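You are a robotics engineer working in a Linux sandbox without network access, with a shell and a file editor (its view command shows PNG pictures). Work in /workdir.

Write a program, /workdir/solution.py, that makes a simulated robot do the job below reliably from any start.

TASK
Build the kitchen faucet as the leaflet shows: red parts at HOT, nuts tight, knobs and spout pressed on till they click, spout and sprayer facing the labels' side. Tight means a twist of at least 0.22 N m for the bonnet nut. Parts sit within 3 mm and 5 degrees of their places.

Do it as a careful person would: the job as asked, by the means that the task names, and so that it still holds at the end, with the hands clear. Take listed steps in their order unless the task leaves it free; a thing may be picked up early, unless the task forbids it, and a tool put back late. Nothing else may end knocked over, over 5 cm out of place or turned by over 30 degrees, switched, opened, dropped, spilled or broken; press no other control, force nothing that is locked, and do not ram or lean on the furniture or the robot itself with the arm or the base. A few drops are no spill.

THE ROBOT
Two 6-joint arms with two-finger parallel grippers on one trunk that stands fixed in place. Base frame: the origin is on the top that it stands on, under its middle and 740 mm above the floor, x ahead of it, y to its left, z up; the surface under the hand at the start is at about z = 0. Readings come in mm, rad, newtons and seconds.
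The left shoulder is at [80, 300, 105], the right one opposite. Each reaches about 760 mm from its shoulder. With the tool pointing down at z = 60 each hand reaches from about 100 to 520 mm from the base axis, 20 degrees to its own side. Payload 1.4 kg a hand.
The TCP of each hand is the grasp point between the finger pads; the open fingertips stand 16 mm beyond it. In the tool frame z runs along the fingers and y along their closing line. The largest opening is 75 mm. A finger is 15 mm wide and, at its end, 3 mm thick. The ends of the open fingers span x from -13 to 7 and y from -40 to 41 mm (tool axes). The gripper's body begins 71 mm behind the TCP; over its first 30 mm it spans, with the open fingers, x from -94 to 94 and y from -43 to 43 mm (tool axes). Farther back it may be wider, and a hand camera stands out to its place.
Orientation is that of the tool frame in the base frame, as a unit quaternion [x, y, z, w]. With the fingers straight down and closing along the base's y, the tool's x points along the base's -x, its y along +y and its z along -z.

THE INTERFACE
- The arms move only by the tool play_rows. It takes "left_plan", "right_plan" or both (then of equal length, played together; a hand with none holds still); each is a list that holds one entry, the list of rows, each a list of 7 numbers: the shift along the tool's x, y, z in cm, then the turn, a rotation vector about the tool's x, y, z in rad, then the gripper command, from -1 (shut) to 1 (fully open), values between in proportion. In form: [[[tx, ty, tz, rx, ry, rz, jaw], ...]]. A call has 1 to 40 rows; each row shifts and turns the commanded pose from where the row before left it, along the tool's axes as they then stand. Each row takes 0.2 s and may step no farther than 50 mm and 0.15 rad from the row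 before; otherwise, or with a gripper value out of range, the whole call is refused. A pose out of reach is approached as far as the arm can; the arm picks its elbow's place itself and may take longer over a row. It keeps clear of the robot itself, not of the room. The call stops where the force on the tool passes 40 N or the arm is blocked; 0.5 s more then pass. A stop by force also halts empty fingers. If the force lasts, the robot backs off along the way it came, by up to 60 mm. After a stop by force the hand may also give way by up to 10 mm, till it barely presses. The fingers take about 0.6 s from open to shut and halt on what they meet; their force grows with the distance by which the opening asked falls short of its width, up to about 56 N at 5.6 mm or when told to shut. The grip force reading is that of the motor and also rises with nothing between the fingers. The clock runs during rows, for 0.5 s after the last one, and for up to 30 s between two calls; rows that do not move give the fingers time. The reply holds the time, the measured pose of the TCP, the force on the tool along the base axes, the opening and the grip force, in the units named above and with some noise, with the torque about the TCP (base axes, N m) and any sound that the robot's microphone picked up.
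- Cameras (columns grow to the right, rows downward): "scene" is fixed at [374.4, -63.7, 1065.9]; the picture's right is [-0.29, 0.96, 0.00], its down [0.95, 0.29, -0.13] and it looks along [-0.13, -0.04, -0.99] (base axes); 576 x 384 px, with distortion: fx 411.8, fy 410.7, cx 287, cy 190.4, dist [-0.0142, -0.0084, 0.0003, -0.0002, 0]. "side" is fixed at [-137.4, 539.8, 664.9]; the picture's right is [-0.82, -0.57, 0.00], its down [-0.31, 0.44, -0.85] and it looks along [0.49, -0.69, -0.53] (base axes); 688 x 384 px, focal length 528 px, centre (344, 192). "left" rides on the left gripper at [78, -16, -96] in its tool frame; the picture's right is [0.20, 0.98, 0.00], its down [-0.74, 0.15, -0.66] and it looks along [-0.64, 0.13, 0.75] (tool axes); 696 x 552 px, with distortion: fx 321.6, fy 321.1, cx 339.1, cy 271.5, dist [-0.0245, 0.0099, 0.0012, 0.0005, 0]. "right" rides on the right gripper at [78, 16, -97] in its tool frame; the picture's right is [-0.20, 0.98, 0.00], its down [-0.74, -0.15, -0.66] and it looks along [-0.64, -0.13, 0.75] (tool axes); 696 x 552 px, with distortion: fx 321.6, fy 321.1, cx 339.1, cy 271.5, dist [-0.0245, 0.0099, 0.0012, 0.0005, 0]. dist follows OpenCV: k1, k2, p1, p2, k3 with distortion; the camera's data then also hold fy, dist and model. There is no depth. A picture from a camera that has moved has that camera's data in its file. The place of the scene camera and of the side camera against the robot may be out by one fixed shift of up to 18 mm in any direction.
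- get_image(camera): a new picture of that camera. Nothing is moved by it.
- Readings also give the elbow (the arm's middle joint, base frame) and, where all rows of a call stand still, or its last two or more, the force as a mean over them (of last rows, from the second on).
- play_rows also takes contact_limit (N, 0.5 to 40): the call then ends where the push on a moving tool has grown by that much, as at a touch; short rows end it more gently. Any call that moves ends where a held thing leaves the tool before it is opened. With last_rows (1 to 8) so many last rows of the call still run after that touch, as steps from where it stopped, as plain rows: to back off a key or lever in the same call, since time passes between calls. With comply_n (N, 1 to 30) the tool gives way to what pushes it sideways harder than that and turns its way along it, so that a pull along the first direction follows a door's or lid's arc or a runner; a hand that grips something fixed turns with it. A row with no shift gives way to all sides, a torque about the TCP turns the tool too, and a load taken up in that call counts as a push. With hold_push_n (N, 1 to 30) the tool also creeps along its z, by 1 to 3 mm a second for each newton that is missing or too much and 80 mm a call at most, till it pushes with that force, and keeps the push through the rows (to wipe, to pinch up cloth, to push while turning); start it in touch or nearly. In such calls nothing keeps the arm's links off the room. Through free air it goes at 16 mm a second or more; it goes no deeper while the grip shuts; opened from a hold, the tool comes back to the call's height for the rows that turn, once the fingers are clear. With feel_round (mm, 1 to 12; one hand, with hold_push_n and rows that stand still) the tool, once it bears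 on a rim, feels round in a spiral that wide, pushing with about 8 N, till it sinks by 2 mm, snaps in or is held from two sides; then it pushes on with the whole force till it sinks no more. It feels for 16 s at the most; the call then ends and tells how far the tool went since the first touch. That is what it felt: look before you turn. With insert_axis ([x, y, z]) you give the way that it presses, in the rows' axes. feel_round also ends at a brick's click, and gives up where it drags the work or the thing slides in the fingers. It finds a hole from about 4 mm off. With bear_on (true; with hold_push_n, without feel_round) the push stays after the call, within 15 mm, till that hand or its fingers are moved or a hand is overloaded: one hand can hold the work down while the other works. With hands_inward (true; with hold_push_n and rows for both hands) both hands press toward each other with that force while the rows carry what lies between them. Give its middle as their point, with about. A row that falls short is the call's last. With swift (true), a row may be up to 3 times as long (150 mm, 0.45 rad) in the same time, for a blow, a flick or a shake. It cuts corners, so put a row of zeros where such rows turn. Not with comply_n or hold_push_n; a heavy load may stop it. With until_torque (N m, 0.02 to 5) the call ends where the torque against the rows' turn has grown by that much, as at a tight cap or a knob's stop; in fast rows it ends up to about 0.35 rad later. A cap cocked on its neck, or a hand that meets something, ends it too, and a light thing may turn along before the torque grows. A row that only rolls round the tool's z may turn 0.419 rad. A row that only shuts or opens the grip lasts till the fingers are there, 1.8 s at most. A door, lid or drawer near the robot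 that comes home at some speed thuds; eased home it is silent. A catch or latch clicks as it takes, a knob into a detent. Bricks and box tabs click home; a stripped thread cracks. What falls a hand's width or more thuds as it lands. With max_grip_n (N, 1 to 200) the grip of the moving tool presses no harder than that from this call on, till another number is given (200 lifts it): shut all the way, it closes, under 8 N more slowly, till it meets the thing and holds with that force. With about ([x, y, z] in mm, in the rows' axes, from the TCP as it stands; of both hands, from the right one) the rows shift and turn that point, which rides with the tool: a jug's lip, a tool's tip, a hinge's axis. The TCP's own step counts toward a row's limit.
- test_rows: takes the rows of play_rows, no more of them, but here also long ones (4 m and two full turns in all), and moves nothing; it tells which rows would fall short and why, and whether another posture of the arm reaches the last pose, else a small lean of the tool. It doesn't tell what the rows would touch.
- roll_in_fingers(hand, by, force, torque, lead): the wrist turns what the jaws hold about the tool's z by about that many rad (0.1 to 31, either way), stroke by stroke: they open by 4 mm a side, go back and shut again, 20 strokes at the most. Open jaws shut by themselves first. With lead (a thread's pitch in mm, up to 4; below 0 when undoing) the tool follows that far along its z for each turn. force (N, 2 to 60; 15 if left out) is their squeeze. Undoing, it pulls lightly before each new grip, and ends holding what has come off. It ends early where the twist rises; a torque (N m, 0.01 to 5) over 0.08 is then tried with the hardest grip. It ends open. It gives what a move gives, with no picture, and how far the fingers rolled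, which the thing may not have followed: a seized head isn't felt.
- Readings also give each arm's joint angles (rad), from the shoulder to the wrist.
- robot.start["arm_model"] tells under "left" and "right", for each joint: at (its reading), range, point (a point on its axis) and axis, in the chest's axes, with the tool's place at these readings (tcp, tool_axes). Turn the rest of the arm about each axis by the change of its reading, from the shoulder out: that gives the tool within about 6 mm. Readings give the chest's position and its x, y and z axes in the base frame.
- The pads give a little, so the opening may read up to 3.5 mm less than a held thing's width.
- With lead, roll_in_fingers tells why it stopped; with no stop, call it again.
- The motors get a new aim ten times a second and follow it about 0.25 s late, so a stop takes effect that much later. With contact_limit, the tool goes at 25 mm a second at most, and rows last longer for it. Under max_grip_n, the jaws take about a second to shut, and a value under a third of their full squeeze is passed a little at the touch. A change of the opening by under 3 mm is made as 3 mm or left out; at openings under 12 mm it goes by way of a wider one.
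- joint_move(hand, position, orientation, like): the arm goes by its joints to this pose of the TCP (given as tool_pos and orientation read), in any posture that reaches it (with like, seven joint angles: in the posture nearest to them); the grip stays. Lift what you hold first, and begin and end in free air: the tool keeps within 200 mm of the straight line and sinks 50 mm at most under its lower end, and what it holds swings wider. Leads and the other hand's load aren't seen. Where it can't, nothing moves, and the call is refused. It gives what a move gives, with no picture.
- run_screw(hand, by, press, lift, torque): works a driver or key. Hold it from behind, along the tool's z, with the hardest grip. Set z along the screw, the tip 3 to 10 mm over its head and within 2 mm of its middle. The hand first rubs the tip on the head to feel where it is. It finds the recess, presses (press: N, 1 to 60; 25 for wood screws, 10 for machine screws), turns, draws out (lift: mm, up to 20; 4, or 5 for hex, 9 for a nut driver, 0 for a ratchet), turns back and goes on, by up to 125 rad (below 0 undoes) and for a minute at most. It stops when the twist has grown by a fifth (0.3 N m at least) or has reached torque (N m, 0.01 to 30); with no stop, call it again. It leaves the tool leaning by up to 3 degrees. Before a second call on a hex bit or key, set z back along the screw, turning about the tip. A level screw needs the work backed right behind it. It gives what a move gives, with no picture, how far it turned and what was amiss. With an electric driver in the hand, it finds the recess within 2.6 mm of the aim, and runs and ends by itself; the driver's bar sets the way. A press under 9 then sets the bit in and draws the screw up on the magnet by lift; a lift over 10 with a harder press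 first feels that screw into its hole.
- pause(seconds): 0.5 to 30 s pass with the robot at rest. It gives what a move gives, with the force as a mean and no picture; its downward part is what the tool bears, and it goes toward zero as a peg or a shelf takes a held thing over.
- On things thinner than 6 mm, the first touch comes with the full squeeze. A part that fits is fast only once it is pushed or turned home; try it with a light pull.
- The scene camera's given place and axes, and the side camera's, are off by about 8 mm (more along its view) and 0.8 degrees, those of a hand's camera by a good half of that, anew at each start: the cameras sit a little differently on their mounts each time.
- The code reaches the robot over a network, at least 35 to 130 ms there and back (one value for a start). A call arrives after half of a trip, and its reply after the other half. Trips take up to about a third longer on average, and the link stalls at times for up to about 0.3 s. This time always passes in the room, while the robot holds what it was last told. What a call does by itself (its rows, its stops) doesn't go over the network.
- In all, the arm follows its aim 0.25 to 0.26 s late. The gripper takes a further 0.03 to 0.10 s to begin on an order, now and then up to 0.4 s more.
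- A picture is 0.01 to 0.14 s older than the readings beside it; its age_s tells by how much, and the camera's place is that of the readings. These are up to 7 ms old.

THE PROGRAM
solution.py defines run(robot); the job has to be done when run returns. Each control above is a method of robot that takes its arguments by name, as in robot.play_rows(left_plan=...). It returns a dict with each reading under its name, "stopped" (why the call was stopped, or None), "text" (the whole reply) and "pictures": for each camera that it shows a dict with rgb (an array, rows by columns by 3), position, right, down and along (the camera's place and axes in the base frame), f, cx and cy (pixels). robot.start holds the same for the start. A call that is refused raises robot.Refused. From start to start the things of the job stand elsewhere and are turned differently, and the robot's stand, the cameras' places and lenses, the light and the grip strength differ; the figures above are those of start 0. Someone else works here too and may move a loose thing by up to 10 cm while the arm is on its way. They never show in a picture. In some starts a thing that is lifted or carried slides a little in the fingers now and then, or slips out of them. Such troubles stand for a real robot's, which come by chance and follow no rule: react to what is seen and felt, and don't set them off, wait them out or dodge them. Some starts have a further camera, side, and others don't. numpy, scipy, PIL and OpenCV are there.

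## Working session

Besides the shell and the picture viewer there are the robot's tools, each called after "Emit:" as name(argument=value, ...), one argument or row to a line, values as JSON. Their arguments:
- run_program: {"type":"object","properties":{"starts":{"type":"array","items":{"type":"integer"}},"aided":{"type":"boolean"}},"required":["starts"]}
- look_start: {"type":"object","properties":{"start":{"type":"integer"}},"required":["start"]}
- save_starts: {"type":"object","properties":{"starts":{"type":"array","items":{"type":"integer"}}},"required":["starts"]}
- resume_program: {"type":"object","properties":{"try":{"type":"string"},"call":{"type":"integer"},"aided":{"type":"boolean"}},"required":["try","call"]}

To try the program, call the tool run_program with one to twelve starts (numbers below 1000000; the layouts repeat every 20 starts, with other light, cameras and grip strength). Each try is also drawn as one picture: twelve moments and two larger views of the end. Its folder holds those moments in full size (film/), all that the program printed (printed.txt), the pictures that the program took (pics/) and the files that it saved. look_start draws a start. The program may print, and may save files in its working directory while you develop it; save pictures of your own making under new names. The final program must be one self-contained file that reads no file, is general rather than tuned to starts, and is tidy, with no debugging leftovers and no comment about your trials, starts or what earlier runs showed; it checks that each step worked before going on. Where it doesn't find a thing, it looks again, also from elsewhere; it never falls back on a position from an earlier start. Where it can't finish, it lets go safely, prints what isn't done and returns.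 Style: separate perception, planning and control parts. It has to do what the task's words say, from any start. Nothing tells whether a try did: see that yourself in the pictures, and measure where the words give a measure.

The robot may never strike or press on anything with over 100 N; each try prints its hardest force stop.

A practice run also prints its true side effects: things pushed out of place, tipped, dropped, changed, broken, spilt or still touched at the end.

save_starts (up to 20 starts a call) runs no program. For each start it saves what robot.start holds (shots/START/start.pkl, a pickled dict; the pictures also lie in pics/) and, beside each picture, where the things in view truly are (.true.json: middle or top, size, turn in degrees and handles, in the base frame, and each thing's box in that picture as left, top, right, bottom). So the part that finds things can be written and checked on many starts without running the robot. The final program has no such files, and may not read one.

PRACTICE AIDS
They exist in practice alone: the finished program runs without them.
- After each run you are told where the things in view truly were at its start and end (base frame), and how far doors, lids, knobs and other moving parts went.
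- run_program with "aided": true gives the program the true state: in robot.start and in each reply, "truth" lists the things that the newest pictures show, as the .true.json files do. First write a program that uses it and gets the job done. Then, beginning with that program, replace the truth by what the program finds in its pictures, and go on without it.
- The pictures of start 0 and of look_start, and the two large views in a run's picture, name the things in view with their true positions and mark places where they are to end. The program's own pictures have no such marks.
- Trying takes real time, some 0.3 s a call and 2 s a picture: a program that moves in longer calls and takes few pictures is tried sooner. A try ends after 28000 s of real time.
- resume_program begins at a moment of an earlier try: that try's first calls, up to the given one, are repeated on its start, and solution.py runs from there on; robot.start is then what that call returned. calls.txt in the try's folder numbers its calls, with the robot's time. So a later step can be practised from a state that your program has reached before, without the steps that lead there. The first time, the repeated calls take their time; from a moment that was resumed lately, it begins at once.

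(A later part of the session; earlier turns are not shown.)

View /workdir/tmp/a.png

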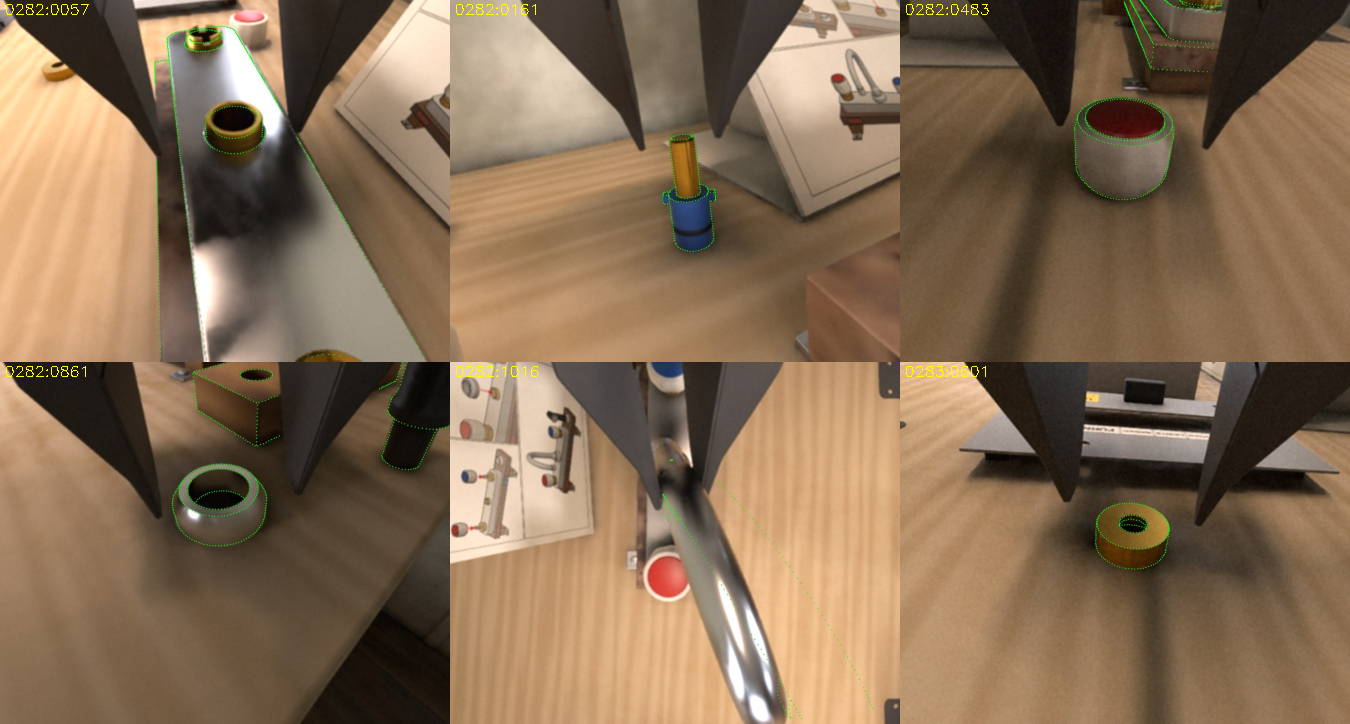

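```bash
cd /workdir && wc -l src/*.py dev/*.py && ls runs | tail -5
```

```text
    16 src/00_head.py
   102 src/10_geometry.py
   200 src/15_solids.py
    68 src/20_kit.py
   170 src/22_arm_model.py
   108 src/30_view.py
   140 src/32_belief.py
   271 src/34_world.py
   203 src/36_find.py
   106 src/45_parts.py
   175 src/50_plan.py
   136 src/60_arm.py
   409 src/70_job.py
     7 dev/crop.py
   101 dev/dbg.py
    44 dev/ex.py
    39 dev/hx.py
    58 dev/kin.py
    26 dev/kit.py
  2104 dev/lib.py
    86 dev/sfm.py
    37 dev/shapefit.py
    74 dev/shapefit2.py
    18 dev/sv.py
    15 dev/tags.py
    20 dev/viz.py
    51 dev/x1.py
  4784 total
027_start5
028_start0
028_start1
028_start2
028_start3
```

```bash
cd /workdir && cat src/00_head.py src/10_geometry.py src/15_solids.py src/20_kit.py
```

```text
"""Builds the kitchen faucet with a two-armed robot.

Sections: geometry, the models of the kit and the robot, perception, planning, control, the job.
Lengths are in mm and angles in rad; a pose is a 4 x 4 matrix.
"""
import functools
from collections import namedtuple

import cv2
import numpy as np
from scipy import ndimage
from scipy.linalg import block_diag
from scipy.sparse.csgraph import dijkstra
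from scipy.spatial import cKDTree
from scipy.spatial.transform import Rotation


# ======================================================================================
# Geometry
# ======================================================================================

DEG = np.pi / 180
UP = np.array([0.0, 0.0, 1.0])


def pose(position=(0, 0, 0), rotation=None):
    out = np.eye(4)
    out[:3, 3] = position
    if rotation is not None:
        out[:3, :3] = rotation
    return out


def turn(vector):
    return cv2.Rodrigues(np.asarray(vector, float))[0]


def turn_vector(rotation):
    return Rotation.from_matrix(rotation).as_rotvec()


def shift(x=0.0, y=0.0, z=0.0):
    return pose((x, y, z))


def spin(x=0.0, y=0.0, z=0.0):
    return pose(rotation=turn((x, y, z)))


def nudge(vector):
    """The pose of a shift (three numbers) and a turn (three more)."""
    return pose(vector[:3], turn(vector[3:6]))


def nudged(frame, vector):
    """The frame shifted and turned about its own origin, along its parent's axes."""
    return pose(frame[:3, 3] + vector[:3], turn(vector[3:6]) @ frame[:3, :3])


def difference(a, b):
    """The vector v for which nudged(b, v) is a."""
    return np.r_[a[:3, 3] - b[:3, 3], turn_vector(a[:3, :3] @ b[:3, :3].T)]


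def inverse(frame):
    return pose(-frame[:3, :3].T @ frame[:3, 3], frame[:3, :3].T)


def carry(frame, points):
    """The points moved by a frame, or by each of many frames."""
    return points @ np.swapaxes(frame[..., :3, :3], -1, -2) + (frame[:3, 3] if frame.ndim == 2 else frame[..., None, :3, 3])


def unit(vectors):
    return vectors / np.maximum(np.linalg.norm(vectors, axis=-1, keepdims=True), 1e-9)


def wrap(angle, period=2 * np.pi):
    return (angle + period / 2) % period - period / 2


def heading(frame):
    return np.arctan2(frame[1, 0], frame[0, 0])


def tilt(frame):
    return np.arccos(np.clip(frame[2, 2], -1, 1))


def along(a, b, spacing):
    """Evenly spaced points between a and b, with their direction."""
    a, b = np.asarray(a, float), np.asarray(b, float)
    count = max(1, round(np.linalg.norm(b - a) / spacing))
    share = (np.arange(count)[:, None] + 0.5) / count
    return a + share * (b - a), np.tile(unit(b - a), (count, 1))


def lattice(axes):
    return np.stack(np.meshgrid(*axes, indexing="ij"), -1).reshape(-1, len(axes))


def scattered(points, count):
    """Some of the points, as far apart as they can be."""
    chosen, nearest = [0], np.full(len(points), np.inf)
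    while len(chosen) < min(count, len(points)):
        nearest = np.minimum(nearest, np.linalg.norm(points - points[chosen[-1]], axis=1))
        chosen.append(nearest.argmax())
    return points[chosen]


def sample(image, pixels):
    """Bilinear lookup at an array of (column, row) places."""
    flat = np.asarray(pixels, np.float32).reshape(-1, 2)
    count = len(flat)
    grid = np.resize(flat, (max(1, -(-count // 512)), 512, 2))
    values = cv2.remap(image, grid, None, cv2.INTER_LINEAR, borderMode=cv2.BORDER_REPLICATE)
    return values.reshape((-1,) + image.shape[2:])[:count].reshape(pixels.shape[:-1] + image.shape[2:])


# ======================================================================================
# Solids: each gives its distance from points, its skin, its convex pieces and the edges seen from an eye
# ======================================================================================

BALL = unit(np.array([corner for corner in lattice([(-1, 0, 1)] * 3) if corner.any()], float))


def ring_of(radius, height, spacing, centre=(0.0, 0.0)):
    angles = np.linspace(0, 2 * np.pi, max(6, round(2 * np.pi * radius / spacing)), endpoint=False)
    outward = np.c_[np.cos(angles), np.sin(angles), 0 * angles]
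    return radius * outward + [centre[0], centre[1], height], outward


def stacked(pairs):
    pairs = list(pairs) + [(np.zeros((0, 3)),) * 2]
    return np.vstack([p for p, _ in pairs]), np.vstack([d for _, d in pairs])


class Lathe:
    """A solid of revolution about z. The (radius, height) corners run outward along its bottom, then up."""
    CELL, RIM = 0.25, 8.0

    def __init__(self, corners, colour, frame=np.eye(4)):
        self.corners, self.colour, self.frame = np.array(corners, float), colour, frame
        self.sides = np.roll(self.corners, -1, 0) - self.corners
        self.facing = unit(self.sides[:, ::-1] * [1, -1])
        self.on_axis = (self.corners[:, 0] == 0) & (self.sides[:, 0] == 0)
        self.low = np.array([0.0, self.corners[:, 1].min() - self.RIM])
        self.high = self.corners.max(0) + self.RIM
        self.field = None

    def signed_field(self):
        grid = np.stack(np.meshgrid(*[np.arange(a, b + self.CELL, self.CELL)
                                      for a, b in zip(self.low, self.high)]), -1)
        nearest, within = np.full(grid.shape[:2], np.inf), np.zeros(grid.shape[:2], bool)
        for corner, side in zip(self.corners[~self.on_axis], self.sides[~self.on_axis]):
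            offset = grid - corner
            share = np.clip(offset @ side / (side @ side), 0, 1)
            nearest = np.minimum(nearest, np.linalg.norm(offset - share[..., None] * side, axis=2))
            if side[1]:
                level = offset[..., 1] / side[1]
                within ^= ((offset[..., 1] < 0) != (offset[..., 1] < side[1])) & (offset[..., 0] < level * side[0])
        return np.where(within, -nearest, nearest).astype(np.float32)

    def distance(self, points):
        if self.field is None:
            self.field = self.signed_field()
        place = np.stack([np.hypot(points[..., 0], points[..., 1]), points[..., 2]], -1)
        held = np.clip(place, self.low, self.high)
        return sample(self.field, (held - self.low) / self.CELL) + np.linalg.norm(place - held, axis=-1)

    def skin(self, spacing):
        places = [along(c, c + s, spacing)[0] for c, s in zip(self.corners[~self.on_axis], self.sides[~self.on_axis])]
        return np.vstack([ring_of(r, z, spacing)[0] for r, z in np.vstack(places)])

    def pieces(self):
        return [np.vstack([ring_of(r, z, 0.4 * r)[0] for r, z in self.corners if r])]

    def edges(self, eye, spacing):
        found, reach, bearing = [], np.hypot(eye[0], eye[1]) + 1e-6, np.arctan2(eye[1], eye[0])
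        for k, (radius, height) in enumerate(self.corners):
            before, after = self.facing[k - 1], self.facing[k]
            if radius > 0:
                points, outward = ring_of(radius, height, spacing)
                sight = np.c_[np.sum((eye - points) * outward, 1), eye[2] - points[:, 2]]
                a, b = sight @ before > 0, sight @ after > 0
                convex = before[0] * after[1] - before[1] * after[0] > 0
                keep = (a != b) & convex | (a & b) & (before @ after < 0.6)
                found.append((points[keep], np.cross(UP, outward[keep])))
            if after[0] > 0.2:
                cosine = (radius - after[1] * (eye[2] - height) / after[0]) / reach
                for sign in (-1, 1) if abs(cosine) < 1 else ():
                    angle = bearing + sign * np.arccos(cosine)
                    ends = [(r * np.cos(angle), r * np.sin(angle), z)
                            for r, z in (self.corners[k], self.corners[k] + self.sides[k])]
                    found.append(along(*ends, spacing))
        return stacked(found)


class Slab:
    """A box between two heights, with rounded upright corners and round holes (x, y, radius)."""
    SIGNS = np.array([[1, 1], [-1, 1], [-1, -1], [1, -1]])

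    def __init__(self, x, y, z, colour, rounding=0.0, holes=(), frame=np.eye(4)):
        self.middle, self.half = np.mean([x, y, z], 1), np.ptp([x, y, z], axis=1) / 2
        self.z, self.colour, self.rounding, self.holes, self.frame = z, colour, rounding, holes, frame

    def distance(self, points):
        over = np.abs(points - self.middle) - self.half
        flat = over[..., :2] + self.rounding
        side = np.linalg.norm(np.maximum(flat, 0), axis=-1) + np.minimum(flat.max(-1), 0) - self.rounding
        for x, y, radius in self.holes:
            side = np.maximum(side, radius - np.hypot(points[..., 0] - x, points[..., 1] - y))
        both = np.stack([side, over[..., 2]], -1)
        return np.linalg.norm(np.maximum(both, 0), axis=-1) + np.minimum(both.max(-1), 0)

    def cores(self, height):
        return np.c_[self.middle[:2] + self.SIGNS * (self.half[:2] - self.rounding), [height] * 4]

    def border(self, height, spacing):
        cores, found = self.cores(height), []
        for k, outward in enumerate(np.array([[0, 1, 0], [-1, 0, 0], [0, -1, 0], [1, 0, 0.0]])):
            found.append(along(*(cores[[k, (k + 1) % 4]] + self.rounding * outward), spacing))
            if self.rounding:
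                points, outward = ring_of(self.rounding, height, spacing, cores[k])
                keep = np.all(outward[:, :2] * self.SIGNS[k] > 0, 1)
                found.append((points[keep], np.cross(UP, outward[keep])))
        return stacked(found)

    def skin(self, spacing):
        axes = [np.linspace(m - h, m + h, max(2, round(2 * h / spacing) + 1)) for m, h in zip(self.middle, self.half)]
        grid = np.stack(np.meshgrid(*axes), -1).reshape(-1, 3)
        return grid[np.abs(self.distance(grid)) < 0.01]

    def pieces(self):
        return [np.vstack([self.border(height, 2.0)[0] for height in self.z])]

    def edges(self, eye, spacing):
        found = [self.border(height, spacing) for height in self.z]
        if not self.rounding:
            found += [along(low, high, spacing) for low, high in zip(*map(self.cores, self.z))]
        for x, y, radius in self.holes:
            points, outward = ring_of(radius, self.z[int(eye[2] > self.middle[2])], spacing, (x, y))
            found.append((points, np.cross(UP, outward)))
        return stacked(found)


class Tube:
    """A round tube along a line of points."""

    def __init__(self, line, radius, colour, frame=np.eye(4)):
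        self.line, self.radius, self.colour, self.frame = np.array(line, float), radius, colour, frame

    def distance(self, points):
        nearest = np.full(points.shape[:-1], np.inf)
        for a, b in zip(self.line, self.line[1:]):
            share = np.clip((points - a) @ (b - a) / np.sum((b - a) ** 2), 0, 1)
            nearest = np.minimum(nearest, np.linalg.norm(points - a - share[..., None] * (b - a), axis=-1))
        return nearest - self.radius

    def core(self, spacing):
        return stacked(along(a, b, spacing) for a, b in zip(self.line, self.line[1:]))

    def skin(self, spacing):
        middles, directions = self.core(spacing)
        across = unit(np.cross(directions, [0.3, 1.0, 0.1]))
        return np.vstack([middles + self.radius * (c * across + s * np.cross(directions, across))
                          for c, s, _ in ring_of(self.radius, 0, spacing)[1]])

    def pieces(self):
        return [np.vstack([a + self.radius * BALL, b + self.radius * BALL]) for a, b in zip(self.line, self.line[1:])]

    def edges(self, eye, spacing):
        middles, directions = self.core(spacing)
        sight = eye - middles
        sight -= np.sum(sight * directions, 1, keepdims=True) * directions
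        cosine = np.minimum(self.radius / np.linalg.norm(sight, axis=1, keepdims=True), 1)
        across = unit(np.cross(directions, sight)) * np.sqrt(1 - cosine ** 2)
        return stacked((middles + self.radius * (cosine * unit(sight) + sign * across), directions) for sign in (-1, 1))


class Shape:
    """A rigid thing made of solids. The rough ones stand in the way, but their edges aren't relied on."""
    STEPS = np.r_[0.0, 0.6, 1.2, 2.0, np.geomspace(3, 200, 36)]

    def __init__(self, *exact, rough=()):
        self.exact, self.solids = exact, (*exact, *rough)
        self.inward = [inverse(s.frame) for s in self.solids]
        points = self.skin(6.0)
        self.middle = (points.min(0) + points.max(0)) / 2
        self.radius = np.linalg.norm(points - self.middle, axis=1).max() + 3
        self.box = points.min(0) - 3, points.max(0) + 3
        self.colours = sorted({solid.colour for solid in self.solids} - {None})
        self.pieces = [carry(solid.frame, piece) for solid in self.solids for piece in solid.pieces()]

    def skin(self, spacing, colour=None):
        return np.vstack([carry(s.frame, s.skin(spacing)) for s in self.solids if colour in (None, s.colour)])

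    def distance(self, points, limit=20.0, colour=None):
        """The signed distance of each point, or the limit where it is farther."""
        out = np.full(points.shape[:-1], float(limit))
        near = np.all((points > self.box[0] - limit) & (points < self.box[1] + limit), axis=-1)
        if near.any():
            out[near] = np.min([s.distance(carry(inward, points[near])) for s, inward in zip(self.solids, self.inward)
                                if colour in (None, s.colour)] + [out[near]], 0)
        return out

    def hides(self, points, eye, margin=-0.2):
        """Whether the shape stands between each point and the eye."""
        sight = eye - points
        steps = np.minimum(self.STEPS[:, None], np.linalg.norm(sight, axis=1))
        return (self.distance(points + steps[..., None] * unit(sight), max(margin, 0) + 1) < margin).any(0)

    def edges(self, eye, spacing):
        found = [(s.frame, s.edges(carry(inward, eye), spacing)) for s, inward in zip(self.exact, self.inward)]
        points, directions = stacked((carry(f, p), d @ f[:3, :3].T) for f, (p, d) in found)
        keep = ~self.hides(points, eye)
        return points[keep], directions[keep]



# ======================================================================================
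# The kit. The body's frame lies on the table under the middle socket; +y is HOT, the labels face -x.
# ======================================================================================

STONE_TOP, PLATE_TOP, SOCKET_TOP, GUIDE_TOP = 43.7, 68.2, 78.0, 58.0
VALVE_Y = {"red": 101.6, "blue": -101.6}
GUIDE_Y = -172.1


def socket(y):
    return Lathe([(0, STONE_TOP), (13.3, STONE_TOP), (13.3, 77.2), (12.5, SOCKET_TOP), (11, SOCKET_TOP), (10.2, 77.2),
                  (10.2, 52), (0, 52)], "brass", shift(y=y))


def cartridge(colour):
    return Shape(Lathe([(0, 0), (9.8, 0), (9.8, 25.5), (0, 25.5)], colour),
                 Slab((-1.9, 1.9), (-12.7, 12.7), (21, 25.3), colour),
                 Lathe([(0, 25.4), (5.9, 25.4), (5.9, 51.8), (4.8, 53.3), (0, 53.3)], "brass"))


def knob(colour):
    return Shape(Lathe([(6, 0), (19.9, 0), (23.6, 5.9), (23.8, 27.2), (22.5, 32.9), (18.9, 33.2), (0, 33.2), (0, 24),
                        (6, 24)], "white"),
                 Lathe([(0, 33), (18.9, 33), (18.8, 33.9), (0, 35.5)], colour))


def arc_point(angle):
    """A point in the middle of the spout's arc, counted from the top of its riser."""
    return np.array([60 * (np.cos(angle) - 1), 0.0, 118 + 60 * np.sin(angle)])


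def gooseneck():
    return Tube([(0, 0, 51), *map(arc_point, np.linspace(0, np.pi, 19)), (-120, 0, 114)], 9.4, "chrome")


BODY = Shape(Slab((-42, 42), (-205, 140), (24.4, STONE_TOP), "stone"),
             socket(0), *map(socket, VALVE_Y.values()),
             Lathe([(11, STONE_TOP), (20.9, STONE_TOP), (17, GUIDE_TOP), (13.4, GUIDE_TOP), (11, 54)], "chrome",
                   shift(y=GUIDE_Y)),
             *[Slab((-42.1, -41), (y - 20, y + 20), (26.7, 40.9), colour) for colour, y in VALVE_Y.items()],
             rough=[Slab((-6.5, 6.5), (-90, 90), (STONE_TOP, 56), "brass"),
                    *[Slab((-40, 40), (y - 15, y + 15), (0, 24.4), None) for y in (-135, 115)],
                    *[Slab((-62, 62), (y - 12, y + 12), (0, 5), None) for y in (-135, 115)]])
PLATE = Shape(Slab((-26.8, 26.8), (-129, 129), (0, 24.4), "chrome", 14, [(0, y, 14.3) for y in (-101.6, 0, 101.6)]))
NUT = Shape(Lathe([(13.5, 0), (17.2, 0), (17.2, 11), (16.9, 11.5), (6.6, 11.5), (6.6, 9), (13.5, 9)], "brass"))
RING = Shape(Lathe([(14.1, 0), (21.6, 0), (22, 8.3), (17.9, 14.6), (14.1, 14.6)], "chrome"))
SPOUT = Shape(Lathe([(0, 0), (9.8, 0), (9.8, 24.5), (0, 24.5)], "brass"),
              Lathe([(0, 24.5), (13.2, 24.5), (13.2, 43.7), (9.7, 50.5), (0, 50.5)], "chrome"), gooseneck(),
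              Lathe([(0, 103), (11, 103), (11, 118), (0, 118)], "chrome", shift(x=-120)))
SPRAYER_HEAD = shift(z=104.2) @ spin(y=79 * DEG)
SPRAYER = Shape(Lathe([(0, 0), (10.1, 0), (10.1, 28.4), (15, 28.4), (15, 33.9), (13.2, 39.8), (14.5, 101), (0, 101)],
                      "black"),
                Lathe([(0, -27.4), (16.7, -27.4), (12.5, 12.5), (0, 12.5)], "black", SPRAYER_HEAD),
                Slab((15, 18.2), (-4.9, 4.9), (61.3, 104.7), "chrome"))
HOLDER_HOLE, HOLDER_FLOOR = 55.0, 6.5
HOLDER = Shape(Slab((-35, 35), (-85, 85), (0, 29.5), "wood", 0, [(0, y, 11.2) for y in (-HOLDER_HOLE, HOLDER_HOLE)]))


class Rest:
    """A way for a shape to lie on the table."""

    def __init__(self, frame):
        self.frame = frame


UPRIGHT = Rest(np.eye(4))
```

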